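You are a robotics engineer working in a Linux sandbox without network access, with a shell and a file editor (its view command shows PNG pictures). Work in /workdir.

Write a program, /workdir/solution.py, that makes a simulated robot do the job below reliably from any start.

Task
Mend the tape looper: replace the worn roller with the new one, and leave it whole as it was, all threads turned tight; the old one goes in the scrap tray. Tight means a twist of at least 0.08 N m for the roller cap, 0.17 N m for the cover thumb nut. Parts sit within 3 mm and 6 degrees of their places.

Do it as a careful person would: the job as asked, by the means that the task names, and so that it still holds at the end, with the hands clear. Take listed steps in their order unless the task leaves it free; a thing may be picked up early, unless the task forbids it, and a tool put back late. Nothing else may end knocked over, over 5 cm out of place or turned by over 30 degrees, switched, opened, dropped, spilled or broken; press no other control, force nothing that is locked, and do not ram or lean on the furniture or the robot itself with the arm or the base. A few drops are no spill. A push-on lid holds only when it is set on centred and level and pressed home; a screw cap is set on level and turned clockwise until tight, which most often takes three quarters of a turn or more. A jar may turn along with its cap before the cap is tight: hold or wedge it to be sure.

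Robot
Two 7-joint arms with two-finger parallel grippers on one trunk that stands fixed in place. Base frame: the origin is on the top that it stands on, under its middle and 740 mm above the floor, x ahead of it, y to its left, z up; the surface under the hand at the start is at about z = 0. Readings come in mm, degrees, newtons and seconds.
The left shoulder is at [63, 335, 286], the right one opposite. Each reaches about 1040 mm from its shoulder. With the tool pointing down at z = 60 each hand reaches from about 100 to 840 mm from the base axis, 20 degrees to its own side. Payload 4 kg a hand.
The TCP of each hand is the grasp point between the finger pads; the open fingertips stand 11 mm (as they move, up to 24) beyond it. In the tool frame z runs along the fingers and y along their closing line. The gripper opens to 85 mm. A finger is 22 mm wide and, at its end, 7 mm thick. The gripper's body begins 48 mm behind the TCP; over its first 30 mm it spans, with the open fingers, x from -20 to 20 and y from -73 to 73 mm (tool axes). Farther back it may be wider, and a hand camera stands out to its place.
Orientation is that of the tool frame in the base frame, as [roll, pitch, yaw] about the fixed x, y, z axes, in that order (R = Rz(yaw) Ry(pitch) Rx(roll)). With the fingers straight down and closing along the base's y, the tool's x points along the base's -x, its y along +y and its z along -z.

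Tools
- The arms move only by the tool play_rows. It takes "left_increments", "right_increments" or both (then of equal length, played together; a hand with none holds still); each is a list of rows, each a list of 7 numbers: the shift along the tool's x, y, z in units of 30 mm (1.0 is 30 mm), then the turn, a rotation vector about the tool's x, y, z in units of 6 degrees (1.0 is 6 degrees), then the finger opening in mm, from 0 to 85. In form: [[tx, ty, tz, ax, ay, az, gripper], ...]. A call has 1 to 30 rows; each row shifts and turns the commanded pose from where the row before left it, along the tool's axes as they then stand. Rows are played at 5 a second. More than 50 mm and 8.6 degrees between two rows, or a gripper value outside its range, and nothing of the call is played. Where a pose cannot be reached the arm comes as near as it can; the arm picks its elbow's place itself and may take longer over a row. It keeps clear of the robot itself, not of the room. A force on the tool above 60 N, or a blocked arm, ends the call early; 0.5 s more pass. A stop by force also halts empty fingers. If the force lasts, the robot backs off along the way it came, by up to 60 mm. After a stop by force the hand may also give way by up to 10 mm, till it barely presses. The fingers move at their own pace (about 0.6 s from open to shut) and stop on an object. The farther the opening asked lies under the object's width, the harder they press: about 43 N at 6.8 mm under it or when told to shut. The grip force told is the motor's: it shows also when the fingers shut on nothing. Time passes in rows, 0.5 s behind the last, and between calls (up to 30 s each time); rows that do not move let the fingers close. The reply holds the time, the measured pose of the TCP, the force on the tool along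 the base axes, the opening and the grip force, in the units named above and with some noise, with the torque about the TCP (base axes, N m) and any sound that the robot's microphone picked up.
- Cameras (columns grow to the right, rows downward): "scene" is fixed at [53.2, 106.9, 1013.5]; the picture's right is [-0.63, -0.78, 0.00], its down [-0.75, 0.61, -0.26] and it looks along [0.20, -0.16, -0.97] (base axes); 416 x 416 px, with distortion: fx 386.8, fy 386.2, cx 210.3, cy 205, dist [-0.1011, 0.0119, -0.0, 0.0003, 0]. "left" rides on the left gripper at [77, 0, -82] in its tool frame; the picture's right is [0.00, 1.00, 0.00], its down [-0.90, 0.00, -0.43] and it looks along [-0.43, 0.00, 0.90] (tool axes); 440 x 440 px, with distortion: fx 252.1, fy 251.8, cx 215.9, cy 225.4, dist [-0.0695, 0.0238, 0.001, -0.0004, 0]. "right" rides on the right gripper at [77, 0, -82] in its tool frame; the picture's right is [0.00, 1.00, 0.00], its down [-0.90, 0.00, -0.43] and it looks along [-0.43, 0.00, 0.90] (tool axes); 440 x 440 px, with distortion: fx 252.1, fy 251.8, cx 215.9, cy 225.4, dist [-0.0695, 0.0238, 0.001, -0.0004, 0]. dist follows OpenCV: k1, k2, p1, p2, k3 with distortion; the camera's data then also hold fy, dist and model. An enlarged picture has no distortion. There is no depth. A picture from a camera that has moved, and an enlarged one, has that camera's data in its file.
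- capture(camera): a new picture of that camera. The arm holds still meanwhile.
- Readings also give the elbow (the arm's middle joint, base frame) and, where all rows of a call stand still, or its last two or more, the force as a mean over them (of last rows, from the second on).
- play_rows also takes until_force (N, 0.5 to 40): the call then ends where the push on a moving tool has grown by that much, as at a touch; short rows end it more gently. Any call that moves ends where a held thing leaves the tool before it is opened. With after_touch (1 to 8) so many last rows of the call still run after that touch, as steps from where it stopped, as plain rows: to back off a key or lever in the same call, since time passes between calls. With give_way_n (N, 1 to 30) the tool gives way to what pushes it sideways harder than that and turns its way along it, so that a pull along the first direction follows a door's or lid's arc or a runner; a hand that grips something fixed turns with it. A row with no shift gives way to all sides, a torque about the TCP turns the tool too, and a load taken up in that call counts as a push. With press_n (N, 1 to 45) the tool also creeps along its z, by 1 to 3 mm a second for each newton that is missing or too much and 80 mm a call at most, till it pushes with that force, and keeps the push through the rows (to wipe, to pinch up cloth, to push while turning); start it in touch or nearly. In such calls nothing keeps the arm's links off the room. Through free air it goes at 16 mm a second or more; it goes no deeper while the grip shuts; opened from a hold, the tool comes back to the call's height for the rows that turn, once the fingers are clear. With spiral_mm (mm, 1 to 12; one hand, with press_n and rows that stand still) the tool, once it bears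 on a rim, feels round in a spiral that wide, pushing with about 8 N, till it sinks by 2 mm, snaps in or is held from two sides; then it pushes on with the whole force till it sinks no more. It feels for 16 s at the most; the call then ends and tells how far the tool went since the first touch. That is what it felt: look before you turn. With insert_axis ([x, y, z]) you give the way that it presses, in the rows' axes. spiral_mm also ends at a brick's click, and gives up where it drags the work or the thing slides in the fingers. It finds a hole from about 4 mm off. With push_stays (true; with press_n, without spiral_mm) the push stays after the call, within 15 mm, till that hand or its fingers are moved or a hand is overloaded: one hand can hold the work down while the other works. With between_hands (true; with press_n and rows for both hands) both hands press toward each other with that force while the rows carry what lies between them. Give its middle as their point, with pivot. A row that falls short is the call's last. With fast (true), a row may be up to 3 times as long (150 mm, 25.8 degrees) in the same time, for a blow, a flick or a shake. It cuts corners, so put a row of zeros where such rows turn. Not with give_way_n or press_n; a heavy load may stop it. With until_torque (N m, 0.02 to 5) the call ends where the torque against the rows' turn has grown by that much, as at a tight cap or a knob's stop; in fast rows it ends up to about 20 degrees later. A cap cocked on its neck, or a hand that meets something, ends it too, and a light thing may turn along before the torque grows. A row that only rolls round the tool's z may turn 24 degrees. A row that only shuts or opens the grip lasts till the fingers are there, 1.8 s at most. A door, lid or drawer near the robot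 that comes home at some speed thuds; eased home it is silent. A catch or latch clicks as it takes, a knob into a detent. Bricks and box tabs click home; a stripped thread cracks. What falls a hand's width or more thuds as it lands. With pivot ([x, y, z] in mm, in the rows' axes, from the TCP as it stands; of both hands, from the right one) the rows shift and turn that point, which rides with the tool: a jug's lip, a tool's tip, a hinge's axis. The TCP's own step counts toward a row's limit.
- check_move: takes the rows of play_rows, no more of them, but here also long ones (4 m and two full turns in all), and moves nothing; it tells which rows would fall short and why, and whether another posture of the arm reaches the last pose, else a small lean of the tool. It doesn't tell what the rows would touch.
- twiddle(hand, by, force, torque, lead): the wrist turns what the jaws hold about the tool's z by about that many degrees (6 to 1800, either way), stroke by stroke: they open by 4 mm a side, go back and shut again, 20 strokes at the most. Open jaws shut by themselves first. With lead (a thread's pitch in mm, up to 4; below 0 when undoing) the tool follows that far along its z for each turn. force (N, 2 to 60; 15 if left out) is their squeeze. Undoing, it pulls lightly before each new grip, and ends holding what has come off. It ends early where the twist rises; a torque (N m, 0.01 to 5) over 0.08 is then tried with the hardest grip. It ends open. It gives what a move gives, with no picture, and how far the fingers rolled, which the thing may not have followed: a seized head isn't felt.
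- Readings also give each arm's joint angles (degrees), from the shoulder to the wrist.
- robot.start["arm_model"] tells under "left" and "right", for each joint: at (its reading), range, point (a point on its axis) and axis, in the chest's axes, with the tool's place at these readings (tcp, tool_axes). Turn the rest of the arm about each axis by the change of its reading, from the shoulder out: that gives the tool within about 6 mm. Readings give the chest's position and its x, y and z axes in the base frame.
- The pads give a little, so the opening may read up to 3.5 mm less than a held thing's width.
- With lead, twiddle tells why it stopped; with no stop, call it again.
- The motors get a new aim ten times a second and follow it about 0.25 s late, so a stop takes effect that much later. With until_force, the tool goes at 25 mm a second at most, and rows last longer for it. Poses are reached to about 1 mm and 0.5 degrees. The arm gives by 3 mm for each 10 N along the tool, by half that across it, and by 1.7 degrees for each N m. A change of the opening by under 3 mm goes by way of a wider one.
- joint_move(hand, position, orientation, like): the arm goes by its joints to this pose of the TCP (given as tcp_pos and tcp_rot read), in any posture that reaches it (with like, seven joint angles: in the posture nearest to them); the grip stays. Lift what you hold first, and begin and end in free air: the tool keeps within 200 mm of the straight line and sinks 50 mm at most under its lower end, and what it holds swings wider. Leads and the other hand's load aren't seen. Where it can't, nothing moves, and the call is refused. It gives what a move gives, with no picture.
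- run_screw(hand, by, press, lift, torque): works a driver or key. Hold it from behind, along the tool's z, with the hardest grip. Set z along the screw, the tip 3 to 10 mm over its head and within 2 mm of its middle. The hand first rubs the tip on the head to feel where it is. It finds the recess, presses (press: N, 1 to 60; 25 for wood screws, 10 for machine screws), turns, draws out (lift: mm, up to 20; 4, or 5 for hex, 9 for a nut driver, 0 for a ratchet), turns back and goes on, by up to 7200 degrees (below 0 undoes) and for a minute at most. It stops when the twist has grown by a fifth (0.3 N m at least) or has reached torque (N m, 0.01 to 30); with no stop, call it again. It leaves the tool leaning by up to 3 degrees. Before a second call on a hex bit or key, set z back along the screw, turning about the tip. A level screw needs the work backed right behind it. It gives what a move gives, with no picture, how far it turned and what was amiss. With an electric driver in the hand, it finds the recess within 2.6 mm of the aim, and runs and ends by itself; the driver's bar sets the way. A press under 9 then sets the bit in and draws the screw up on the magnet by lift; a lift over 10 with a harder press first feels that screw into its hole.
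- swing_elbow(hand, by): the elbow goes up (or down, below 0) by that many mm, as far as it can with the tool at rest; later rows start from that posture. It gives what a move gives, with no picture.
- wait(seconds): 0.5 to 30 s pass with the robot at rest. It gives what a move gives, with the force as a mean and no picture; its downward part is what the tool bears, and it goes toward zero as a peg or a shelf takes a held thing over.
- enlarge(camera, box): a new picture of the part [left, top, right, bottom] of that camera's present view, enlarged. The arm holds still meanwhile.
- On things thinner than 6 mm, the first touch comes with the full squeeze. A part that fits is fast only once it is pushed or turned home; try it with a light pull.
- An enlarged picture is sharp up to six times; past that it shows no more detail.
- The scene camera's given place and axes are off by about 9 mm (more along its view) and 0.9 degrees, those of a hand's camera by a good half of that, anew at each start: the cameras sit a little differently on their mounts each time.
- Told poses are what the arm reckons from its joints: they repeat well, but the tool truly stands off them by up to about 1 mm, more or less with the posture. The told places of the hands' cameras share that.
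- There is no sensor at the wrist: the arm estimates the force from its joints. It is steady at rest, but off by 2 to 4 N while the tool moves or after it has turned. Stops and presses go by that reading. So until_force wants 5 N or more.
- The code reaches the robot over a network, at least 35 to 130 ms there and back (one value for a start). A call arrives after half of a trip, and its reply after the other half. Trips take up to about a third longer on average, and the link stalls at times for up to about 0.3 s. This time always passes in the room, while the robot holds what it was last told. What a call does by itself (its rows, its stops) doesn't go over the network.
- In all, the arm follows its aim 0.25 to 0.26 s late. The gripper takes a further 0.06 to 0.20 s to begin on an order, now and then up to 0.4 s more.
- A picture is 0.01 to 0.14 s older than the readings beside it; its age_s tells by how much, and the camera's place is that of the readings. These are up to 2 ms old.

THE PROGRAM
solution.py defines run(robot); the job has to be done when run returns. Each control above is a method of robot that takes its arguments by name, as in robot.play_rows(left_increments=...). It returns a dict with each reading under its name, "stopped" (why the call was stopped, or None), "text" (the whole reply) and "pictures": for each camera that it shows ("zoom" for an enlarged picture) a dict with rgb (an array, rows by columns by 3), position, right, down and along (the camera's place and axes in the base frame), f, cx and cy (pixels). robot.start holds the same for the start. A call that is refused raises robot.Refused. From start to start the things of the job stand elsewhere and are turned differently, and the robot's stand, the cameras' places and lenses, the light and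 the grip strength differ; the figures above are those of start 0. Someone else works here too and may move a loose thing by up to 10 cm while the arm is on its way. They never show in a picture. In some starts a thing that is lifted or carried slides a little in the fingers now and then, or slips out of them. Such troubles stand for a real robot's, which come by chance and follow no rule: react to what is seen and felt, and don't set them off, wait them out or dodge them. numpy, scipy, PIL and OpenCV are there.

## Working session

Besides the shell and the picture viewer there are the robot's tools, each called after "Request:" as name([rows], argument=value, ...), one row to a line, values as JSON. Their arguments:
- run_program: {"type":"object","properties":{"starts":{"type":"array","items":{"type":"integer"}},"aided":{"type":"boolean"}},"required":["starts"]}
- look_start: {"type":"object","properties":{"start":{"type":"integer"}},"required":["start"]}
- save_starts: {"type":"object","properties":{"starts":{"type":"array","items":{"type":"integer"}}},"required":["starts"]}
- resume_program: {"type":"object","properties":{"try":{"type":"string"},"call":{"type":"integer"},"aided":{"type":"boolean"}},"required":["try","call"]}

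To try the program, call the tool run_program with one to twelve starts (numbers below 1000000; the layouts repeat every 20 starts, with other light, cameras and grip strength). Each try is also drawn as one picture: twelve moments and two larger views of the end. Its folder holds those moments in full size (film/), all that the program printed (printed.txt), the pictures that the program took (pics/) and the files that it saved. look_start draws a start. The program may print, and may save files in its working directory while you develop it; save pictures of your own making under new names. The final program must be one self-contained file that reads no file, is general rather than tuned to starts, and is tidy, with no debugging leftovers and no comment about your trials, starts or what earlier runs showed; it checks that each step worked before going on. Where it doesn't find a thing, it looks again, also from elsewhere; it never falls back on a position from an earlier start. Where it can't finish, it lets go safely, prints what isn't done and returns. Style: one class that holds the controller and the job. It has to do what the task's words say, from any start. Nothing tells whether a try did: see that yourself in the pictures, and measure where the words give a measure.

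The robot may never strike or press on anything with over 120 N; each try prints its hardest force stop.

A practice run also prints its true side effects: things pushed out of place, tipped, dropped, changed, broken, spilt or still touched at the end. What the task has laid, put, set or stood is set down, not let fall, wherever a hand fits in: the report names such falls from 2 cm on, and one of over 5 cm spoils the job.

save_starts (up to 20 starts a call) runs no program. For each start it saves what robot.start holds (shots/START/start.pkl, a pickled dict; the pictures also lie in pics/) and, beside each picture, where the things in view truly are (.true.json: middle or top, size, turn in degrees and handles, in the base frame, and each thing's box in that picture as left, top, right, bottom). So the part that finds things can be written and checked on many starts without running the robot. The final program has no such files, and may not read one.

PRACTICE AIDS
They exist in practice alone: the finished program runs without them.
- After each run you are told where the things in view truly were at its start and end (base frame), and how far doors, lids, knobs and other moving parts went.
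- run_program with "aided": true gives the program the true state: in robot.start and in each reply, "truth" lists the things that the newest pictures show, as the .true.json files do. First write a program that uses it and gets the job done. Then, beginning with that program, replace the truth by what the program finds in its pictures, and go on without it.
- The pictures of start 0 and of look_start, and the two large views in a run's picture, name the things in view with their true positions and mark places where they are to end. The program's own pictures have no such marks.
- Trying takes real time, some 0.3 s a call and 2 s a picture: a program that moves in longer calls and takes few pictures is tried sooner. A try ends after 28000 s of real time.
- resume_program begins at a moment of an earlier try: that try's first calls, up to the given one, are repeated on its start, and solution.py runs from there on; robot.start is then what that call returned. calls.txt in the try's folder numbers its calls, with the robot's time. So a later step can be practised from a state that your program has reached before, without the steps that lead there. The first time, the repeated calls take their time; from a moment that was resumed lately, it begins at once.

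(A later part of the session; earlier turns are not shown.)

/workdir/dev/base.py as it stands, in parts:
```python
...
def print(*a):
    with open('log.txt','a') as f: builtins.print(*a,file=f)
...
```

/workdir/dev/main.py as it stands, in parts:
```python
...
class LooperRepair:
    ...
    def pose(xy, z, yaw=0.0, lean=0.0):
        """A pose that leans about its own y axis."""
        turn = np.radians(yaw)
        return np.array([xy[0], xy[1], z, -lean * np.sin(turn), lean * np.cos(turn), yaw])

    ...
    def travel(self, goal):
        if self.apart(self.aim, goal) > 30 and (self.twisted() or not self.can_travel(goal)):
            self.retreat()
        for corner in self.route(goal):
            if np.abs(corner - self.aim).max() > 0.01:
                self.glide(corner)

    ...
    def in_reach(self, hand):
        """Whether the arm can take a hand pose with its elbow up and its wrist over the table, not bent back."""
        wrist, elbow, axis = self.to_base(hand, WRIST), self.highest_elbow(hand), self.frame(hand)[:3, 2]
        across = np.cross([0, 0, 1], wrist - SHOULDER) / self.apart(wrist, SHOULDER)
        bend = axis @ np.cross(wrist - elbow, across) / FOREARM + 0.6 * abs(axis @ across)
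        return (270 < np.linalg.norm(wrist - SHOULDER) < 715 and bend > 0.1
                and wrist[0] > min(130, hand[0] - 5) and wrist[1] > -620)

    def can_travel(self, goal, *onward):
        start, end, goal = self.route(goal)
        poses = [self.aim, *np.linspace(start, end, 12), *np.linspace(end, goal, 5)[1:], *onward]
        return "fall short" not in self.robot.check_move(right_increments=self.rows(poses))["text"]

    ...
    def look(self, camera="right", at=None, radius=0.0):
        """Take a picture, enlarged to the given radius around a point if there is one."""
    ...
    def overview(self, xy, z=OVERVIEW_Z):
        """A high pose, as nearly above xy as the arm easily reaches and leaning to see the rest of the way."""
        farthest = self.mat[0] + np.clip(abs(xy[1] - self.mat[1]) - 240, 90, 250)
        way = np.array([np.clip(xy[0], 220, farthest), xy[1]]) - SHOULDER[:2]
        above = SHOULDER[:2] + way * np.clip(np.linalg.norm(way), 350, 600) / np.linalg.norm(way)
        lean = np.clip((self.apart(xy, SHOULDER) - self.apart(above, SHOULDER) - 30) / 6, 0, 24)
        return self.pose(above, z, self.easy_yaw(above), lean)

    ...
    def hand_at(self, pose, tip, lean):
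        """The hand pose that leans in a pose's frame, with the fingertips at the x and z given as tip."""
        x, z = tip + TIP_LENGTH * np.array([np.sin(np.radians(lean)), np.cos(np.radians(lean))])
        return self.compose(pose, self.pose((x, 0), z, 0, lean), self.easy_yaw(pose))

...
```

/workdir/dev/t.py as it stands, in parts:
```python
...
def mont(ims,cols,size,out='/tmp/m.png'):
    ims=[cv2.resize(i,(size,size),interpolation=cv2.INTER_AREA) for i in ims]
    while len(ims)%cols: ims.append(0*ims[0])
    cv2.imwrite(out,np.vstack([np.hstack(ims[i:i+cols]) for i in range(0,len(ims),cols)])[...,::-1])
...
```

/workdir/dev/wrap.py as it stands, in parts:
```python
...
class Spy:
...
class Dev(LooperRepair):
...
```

Request:
run_program(starts=[61,62,64,65,67,68,69,70,72,73,75,76])

```text
start 61: the program ran to its end; ended at 996 s after 546 calls; force stops 0; side effects: none; picture: runs/027_start61/film.png
truly, at the start (base frame, mm): new roller middle [320.0, -253.0, 17.0], turned 24.0 degrees; roller cover middle [270.0, 23.0, 109.0], turned -90.0 degrees; cover thumb nut middle [270.0, 102.0, 110.0], turned -90.0 degrees; cover thumb nut middle [270.0, -55.0, 110.0], turned -90.0 degrees; scrap tray top [405.0, 300.0, 13.0], turned -90.0 degrees; tape looper middle [310.0, 30.0, 61.0], turned -90.0 degrees; tape looper leaflet middle [613.0, 30.0, 133.0], turned -90.0 degrees; repair project board middle [340.0, 30.0, 5.0], turned -90.0 degrees; scrap tray middle [405.0, 300.0, 20.0], turned -90.0 degrees
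truly, at the end (base frame, mm): new roller middle [265.0, 5.0, 75.0], turned 61.0 degrees; roller cover middle [270.0, 23.0, 109.0], turned -90.0 degrees; cover thumb nut middle [270.0, 102.0, 110.0], turned 9.0 degrees; cover thumb nut middle [270.0, -55.0, 110.0], turned 5.0 degrees; worn roller middle [404.0, 300.0, 21.0], turned -133.0 degrees; scrap tray top [405.0, 300.0, 13.0], turned -90.0 degrees
The tape looper is mended.

start 62: the program ran to its end; ended at 1042 s after 583 calls; force stops 0; side effects: none; picture: runs/027_start62/film.png
truly, at the start (base frame, mm): new roller middle [194.0, -261.0, 17.0], turned -152.0 degrees; roller cover middle [270.0, -27.0, 109.0], turned -90.0 degrees; cover thumb nut middle [270.0, 52.0, 110.0], turned -90.0 degrees; cover thumb nut middle [270.0, -105.0, 110.0], turned -90.0 degrees; scrap tray top [405.0, 250.0, 13.0], turned -90.0 degrees; tape looper leaflet middle [613.0, -20.0, 133.0], turned -90.0 degrees; scrap tray middle [405.0, 250.0, 20.0], turned -90.0 degrees; tape looper middle [310.0, -20.0, 61.0], turned -90.0 degrees; repair project board middle [340.0, -20.0, 5.0], turned -90.0 degrees
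truly, at the end (base frame, mm): roller cover middle [271.0, -29.0, 109.0], turned -90.0 degrees; cover thumb nut middle [270.0, 50.0, 110.0], turned 7.0 degrees; cover thumb nut middle [271.0, -107.0, 110.0], turned 15.0 degrees; worn roller middle [405.0, 249.0, 21.0], turned -45.0 degrees; scrap tray top [405.0, 250.0, 13.0], turned -90.0 degrees
The tape looper is mended.

start 64: the program ran to its end; ended at 1050 s after 602 calls; force stops 0; side effects: none; picture: runs/027_start64/film.png
truly, at the start (base frame, mm): new roller middle [327.0, -201.0, 17.0], turned 136.0 degrees; roller cover middle [220.0, -27.0, 109.0], turned -90.0 degrees; cover thumb nut middle [220.0, 52.0, 110.0], turned -90.0 degrees; cover thumb nut middle [220.0, -105.0, 110.0], turned -90.0 degrees; scrap tray top [355.0, 250.0, 13.0], turned -90.0 degrees; tape looper leaflet middle [572.0, 24.0, 133.0], turned -91.0 degrees; scrap tray middle [355.0, 250.0, 20.0], turned -90.0 degrees; tape looper middle [260.0, -20.0, 61.0], turned -90.0 degrees; repair project board middle [290.0, -20.0, 5.0], turned -90.0 degrees
truly, at the end (base frame, mm): new roller middle [214.0, -46.0, 75.0], turned 172.0 degrees; roller cover middle [219.0, -26.0, 109.0], turned -89.0 degrees; cover thumb nut middle [219.0, 52.0, 110.0], turned 7.0 degrees; cover thumb nut middle [219.0, -105.0, 110.0], turned 4.0 degrees; worn roller middle [353.0, 251.0, 21.0], turned -131.0 degrees; scrap tray top [355.0, 250.0, 13.0], turned -90.0 degrees
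Setback: the new roller left the fingers.
The tape looper is mended.

start 65: the program ran to its end; ended at 1053 s after 1294 calls; force stops 0; side effects: none; picture: runs/027_start65/film.png
truly, at the start (base frame, mm): new roller middle [299.0, -225.0, 17.0], turned -49.0 degrees; roller cover middle [220.0, -27.0, 109.0], turned -90.0 degrees; cover thumb nut middle [220.0, 52.0, 110.0], turned -90.0 degrees; cover thumb nut middle [220.0, -105.0, 110.0], turned -90.0 degrees; scrap tray top [355.0, 250.0, 13.0], turned -90.0 degrees; scrap tray middle [355.0, 250.0, 20.0], turned -90.0 degrees; tape looper leaflet middle [563.0, -20.0, 133.0], turned -90.0 degrees; tape looper middle [260.0, -20.0, 61.0], turned -90.0 degrees; repair project board middle [290.0, -20.0, 5.0], turned -90.0 degrees
truly, at the end (base frame, mm): new roller middle [215.0, -46.0, 75.0], turned 5.0 degrees; roller cover middle [498.0, -397.0, 11.0], turned -90.0 degrees; roller cap middle [152.0, 287.0, 16.0], turned -131.0 degrees; cover thumb nut middle [369.0, -211.0, 17.0], turned -142.0 degrees; cover thumb nut middle [220.0, 170.0, 17.0], turned -70.0 degrees; worn roller middle [355.0, 249.0, 21.0], turned -131.0 degrees; scrap tray top [355.0, 250.0, 13.0], turned -90.0 degrees
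Setback: the fingers did not close on the roller cap.
Setback: the roller cap was not found where the hand can get at it.
Setback: the roller cap was not found where the hand can get at it.
Setback: the roller cap was not found where the hand can get at it.
Setback: the roller cap was not found where the hand can get at it.
Not done: screw the roller cap tight; put the cover back; screw the right thumb nut tight; screw the left thumb nut tight; see that the worn roller is still in the tray.

start 67: the program ran to its end; ended at 1019 s after 563 calls; force stops 0; side effects: none; picture: runs/027_start67/film.png
truly, at the start (base frame, mm): new roller middle [189.0, -242.0, 17.0], turned 137.0 degrees; roller cover middle [220.0, -27.0, 109.0], turned -90.0 degrees; cover thumb nut middle [220.0, 52.0, 110.0], turned -90.0 degrees; cover thumb nut middle [220.0, -105.0, 110.0], turned -90.0 degrees; scrap tray top [355.0, 250.0, 13.0], turned -90.0 degrees; tape looper leaflet middle [570.0, -10.0, 133.0], turned -91.0 degrees; scrap tray middle [355.0, 250.0, 20.0], turned -90.0 degrees; tape looper middle [260.0, -20.0, 61.0], turned -90.0 degrees; repair project board middle [290.0, -20.0, 5.0], turned -90.0 degrees
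truly, at the end (base frame, mm): roller cover middle [219.0, -27.0, 109.0], turned -90.0 degrees; cover thumb nut middle [219.0, 51.0, 110.0], turned -5.0 degrees; cover thumb nut middle [220.0, -106.0, 110.0], turned 7.0 degrees; worn roller middle [355.0, 250.0, 21.0], turned -132.0 degrees; scrap tray top [356.0, 251.0, 13.0], turned -90.0 degrees
The tape looper is mended.

start 68: the program ran to its end; ended at 1049 s after 576 calls; force stops 0; side effects: none; picture: runs/027_start68/film.png
truly, at the start (base frame, mm): new roller middle [170.0, -157.0, 15.0], turned -29.0 degrees; roller cover middle [270.0, -76.0, 109.0], turned -90.0 degrees; cover thumb nut middle [270.0, 2.0, 110.0], turned -90.0 degrees; cover thumb nut middle [270.0, -155.0, 110.0], turned -90.0 degrees; scrap tray top [405.0, 200.0, 13.0], turned -90.0 degrees; scrap tray middle [405.0, 200.0, 20.0], turned -90.0 degrees; tape looper middle [310.0, -70.0, 61.0], turned -90.0 degrees; tape looper leaflet middle [613.0, -70.0, 133.0], turned -90.0 degrees; repair project board middle [340.0, -70.0, 5.0], turned -90.0 degrees
truly, at the end (base frame, mm): new roller middle [263.0, -96.0, 75.0], turned -133.0 degrees; roller cover middle [268.0, -77.0, 109.0], turned -89.0 degrees; cover thumb nut middle [266.0, 1.0, 110.0], turned 6.0 degrees; cover thumb nut middle [269.0, -156.0, 110.0], turned 6.0 degrees; worn roller middle [403.0, 201.0, 21.0], turned -137.0 degrees; scrap tray top [406.0, 201.0, 13.0], turned -90.0 degrees
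The tape looper is mended.

start 69: the program ran to its end; ended at 994 s after 564 calls; force stops 0; side effects: none; picture: runs/027_start69/film.png
truly, at the start (base frame, mm): new roller middle [246.0, -297.0, 17.0], turned 106.0 degrees; roller cover middle [220.0, -27.0, 109.0], turned -90.0 degrees; cover thumb nut middle [220.0, 52.0, 110.0], turned -90.0 degrees; cover thumb nut middle [220.0, -105.0, 110.0], turned -90.0 degrees; scrap tray top [355.0, 250.0, 13.0], turned -90.0 degrees; tape looper leaflet middle [569.0, 22.0, 133.0], turned -89.0 degrees; scrap tray middle [355.0, 250.0, 20.0], turned -90.0 degrees; tape looper middle [260.0, -20.0, 61.0], turned -90.0 degrees; repair project board middle [290.0, -20.0, 5.0], turned -90.0 degrees
truly, at the end (base frame, mm): roller cover middle [219.0, -29.0, 109.0], turned -90.0 degrees; cover thumb nut middle [219.0, 51.0, 110.0], turned 10.0 degrees; cover thumb nut middle [220.0, -106.0, 110.0], turned 15.0 degrees; worn roller middle [355.0, 250.0, 21.0], turned -41.0 degrees; scrap tray top [355.0, 250.0, 13.0], turned -90.0 degrees
The tape looper is mended.

start 70: the program ran to its end; ended at 991 s after 537 calls; force stops 0; side effects: none; picture: runs/027_start70/film.png
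truly, at the start (base frame, mm): new roller middle [274.0, -130.0, 17.0], turned 124.0 degrees; roller cover middle [220.0, 24.0, 109.0], turned -90.0 degrees; cover thumb nut middle [220.0, 102.0, 110.0], turned -90.0 degrees; cover thumb nut middle [220.0, -55.0, 110.0], turned -90.0 degrees; scrap tray top [355.0, 300.0, 13.0], turned -90.0 degrees; tape looper middle [260.0, 30.0, 61.0], turned -90.0 degrees; tape looper leaflet middle [570.0, 35.0, 133.0], turned -90.0 degrees; scrap tray middle [355.0, 300.0, 20.0], turned -90.0 degrees; repair project board middle [290.0, 30.0, 5.0], turned -90.0 degrees
truly, at the end (base frame, mm): roller cover middle [220.0, 24.0, 109.0], turned -90.0 degrees; cover thumb nut middle [220.0, 102.0, 110.0], turned 18.0 degrees; cover thumb nut middle [220.0, -55.0, 110.0], turned 9.0 degrees; worn roller middle [353.0, 301.0, 21.0], turned -40.0 degrees; scrap tray top [355.0, 300.0, 13.0], turned -90.0 degrees
The tape looper is mended.

start 72: the program ran to its end; ended at 1096 s after 620 calls; force stops 0; side effects: none; picture: runs/027_start72/film.png
truly, at the start (base frame, mm): new roller middle [281.0, -227.0, 17.0], turned 160.0 degrees; roller cover middle [220.0, -27.0, 109.0], turned -90.0 degrees; cover thumb nut middle [220.0, 52.0, 110.0], turned -90.0 degrees; cover thumb nut middle [220.0, -105.0, 110.0], turned -90.0 degrees; scrap tray top [355.0, 250.0, 13.0], turned -90.0 degrees; tape looper leaflet middle [563.0, -20.0, 133.0], turned -90.0 degrees; scrap tray middle [355.0, 250.0, 20.0], turned -90.0 degrees; tape looper middle [260.0, -20.0, 61.0], turned -90.0 degrees; repair project board middle [290.0, -20.0, 5.0], turned -90.0 degrees
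truly, at the end (base frame, mm): roller cover middle [219.0, -27.0, 109.0], turned -90.0 degrees; cover thumb nut middle [219.0, 51.0, 110.0], turned 11.0 degrees; cover thumb nut middle [220.0, -106.0, 110.0], turned 9.0 degrees; worn roller middle [354.0, 250.0, 21.0], turned -131.0 degrees; scrap tray top [355.0, 250.0, 13.0], turned -90.0 degrees
Setback: the new roller left the fingers.
Setback: the cover left the fingers.
The tape looper is mended.

start 73: the program ran to its end; ended at 1065 s after 570 calls; force stops 0; side effects: none; picture: runs/027_start73/film.png
truly, at the start (base frame, mm): new roller middle [286.0, -261.0, 17.0], turned -141.0 degrees; roller cover middle [220.0, -27.0, 109.0], turned -90.0 degrees; cover thumb nut middle [220.0, 52.0, 110.0], turned -90.0 degrees; cover thumb nut middle [220.0, -105.0, 110.0], turned -90.0 degrees; scrap tray top [355.0, 250.0, 13.0], turned -90.0 degrees; tape looper leaflet middle [572.0, -50.0, 133.0], turned -89.0 degrees; scrap tray middle [355.0, 250.0, 20.0], turned -90.0 degrees; tape looper middle [260.0, -20.0, 61.0], turned -90.0 degrees; repair project board middle [290.0, -20.0, 5.0], turned -90.0 degrees
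truly, at the end (base frame, mm): new roller middle [215.0, -48.0, 75.0], turned -94.0 degrees; roller cover middle [220.0, -29.0, 109.0], turned -90.0 degrees; cover thumb nut middle [219.0, 49.0, 110.0], turned -3.0 degrees; cover thumb nut middle [221.0, -108.0, 110.0], turned -6.0 degrees; worn roller middle [353.0, 251.0, 21.0], turned -42.0 degrees; scrap tray top [355.0, 250.0, 13.0], turned -90.0 degrees
The tape looper is mended.

start 75: the program ran to its end; ended at 1948 s after 1084 calls; force stops 0; side effects: none; picture: runs/027_start75/film.png
truly, at the start (base frame, mm): new roller middle [221.0, -327.0, 17.0], turned 76.0 degrees; roller cover middle [270.0, -76.0, 109.0], turned -90.0 degrees; cover thumb nut middle [270.0, 2.0, 110.0], turned -90.0 degrees; cover thumb nut middle [270.0, -155.0, 110.0], turned -90.0 degrees; scrap tray top [405.0, 200.0, 13.0], turned -90.0 degrees; tape looper leaflet middle [624.0, -100.0, 133.0], turned -90.0 degrees; scrap tray middle [405.0, 200.0, 20.0], turned -90.0 degrees; tape looper middle [310.0, -70.0, 61.0], turned -90.0 degrees; repair project board middle [340.0, -70.0, 5.0], turned -90.0 degrees
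truly, at the end (base frame, mm): new roller middle [267.0, -98.0, 75.0], turned 132.0 degrees; roller cover middle [272.0, 186.0, 20.0], turned -90.0 degrees; roller cap middle [267.0, -97.0, 89.0], turned -20.0 degrees; cover thumb nut middle [369.0, 69.0, 20.0], turned -71.0 degrees; cover thumb nut middle [389.0, -285.0, 17.0], turned -9.0 degrees; worn roller middle [405.0, 200.0, 21.0], turned -137.0 degrees; scrap tray top [405.0, 200.0, 13.0], turned -90.0 degrees
Setback: the new roller has shifted in the fingers.
Setback: the left thumb nut has shifted in the fingers.
Setback: the left thumb nut left the fingers.
Setback: the left thumb nut left the fingers.
Setback: the left thumb nut was not found where the hand can get at it.
Setback: the left thumb nut was not found where the hand can get at it.
Setback: the left thumb nut was not found where the hand can get at it.
Setback: the left thumb nut was not found where the hand can get at it.
Setback: the left thumb nut was not found where the hand can get at it.
Setback: the left thumb nut was not found where the hand can get at it.
Setback: the left thumb nut was not found where the hand can get at it.
Setback: the left thumb nut was not found where the hand can get at it.
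Not done: take off the left thumb nut; put the cover back; screw the right thumb nut tight; screw the left thumb nut tight; see that the worn roller is still in the tray.

start 76: the program ran to its end; ended at 972 s after 548 calls; force stops 0; side effects: none; picture: runs/027_start76/film.png
truly, at the start (base frame, mm): new roller middle [181.0, -91.0, 17.0], turned -94.0 degrees; roller cover middle [270.0, -77.0, 109.0], turned -90.0 degrees; cover thumb nut middle [270.0, 2.0, 110.0], turned -90.0 degrees; cover thumb nut middle [270.0, -155.0, 110.0], turned -90.0 degrees; scrap tray top [405.0, 200.0, 13.0], turned -90.0 degrees; scrap tray middle [405.0, 200.0, 20.0], turned -90.0 degrees; tape looper middle [310.0, -70.0, 61.0], turned -90.0 degrees; tape looper leaflet middle [617.0, -37.0, 133.0], turned -90.0 degrees; repair project board middle [340.0, -70.0, 5.0], turned -90.0 degrees
truly, at the end (base frame, mm): new roller middle [266.0, -97.0, 75.0], turned 171.0 degrees; roller cover middle [271.0, -78.0, 109.0], turned -90.0 degrees; cover thumb nut middle [271.0, 1.0, 110.0], turned 6.0 degrees; cover thumb nut middle [271.0, -156.0, 110.0], turned -4.0 degrees; worn roller middle [406.0, 201.0, 21.0], turned -138.0 degrees; scrap tray top [405.0, 200.0, 13.0], turned -90.0 degrees
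The tape looper is mended.
```

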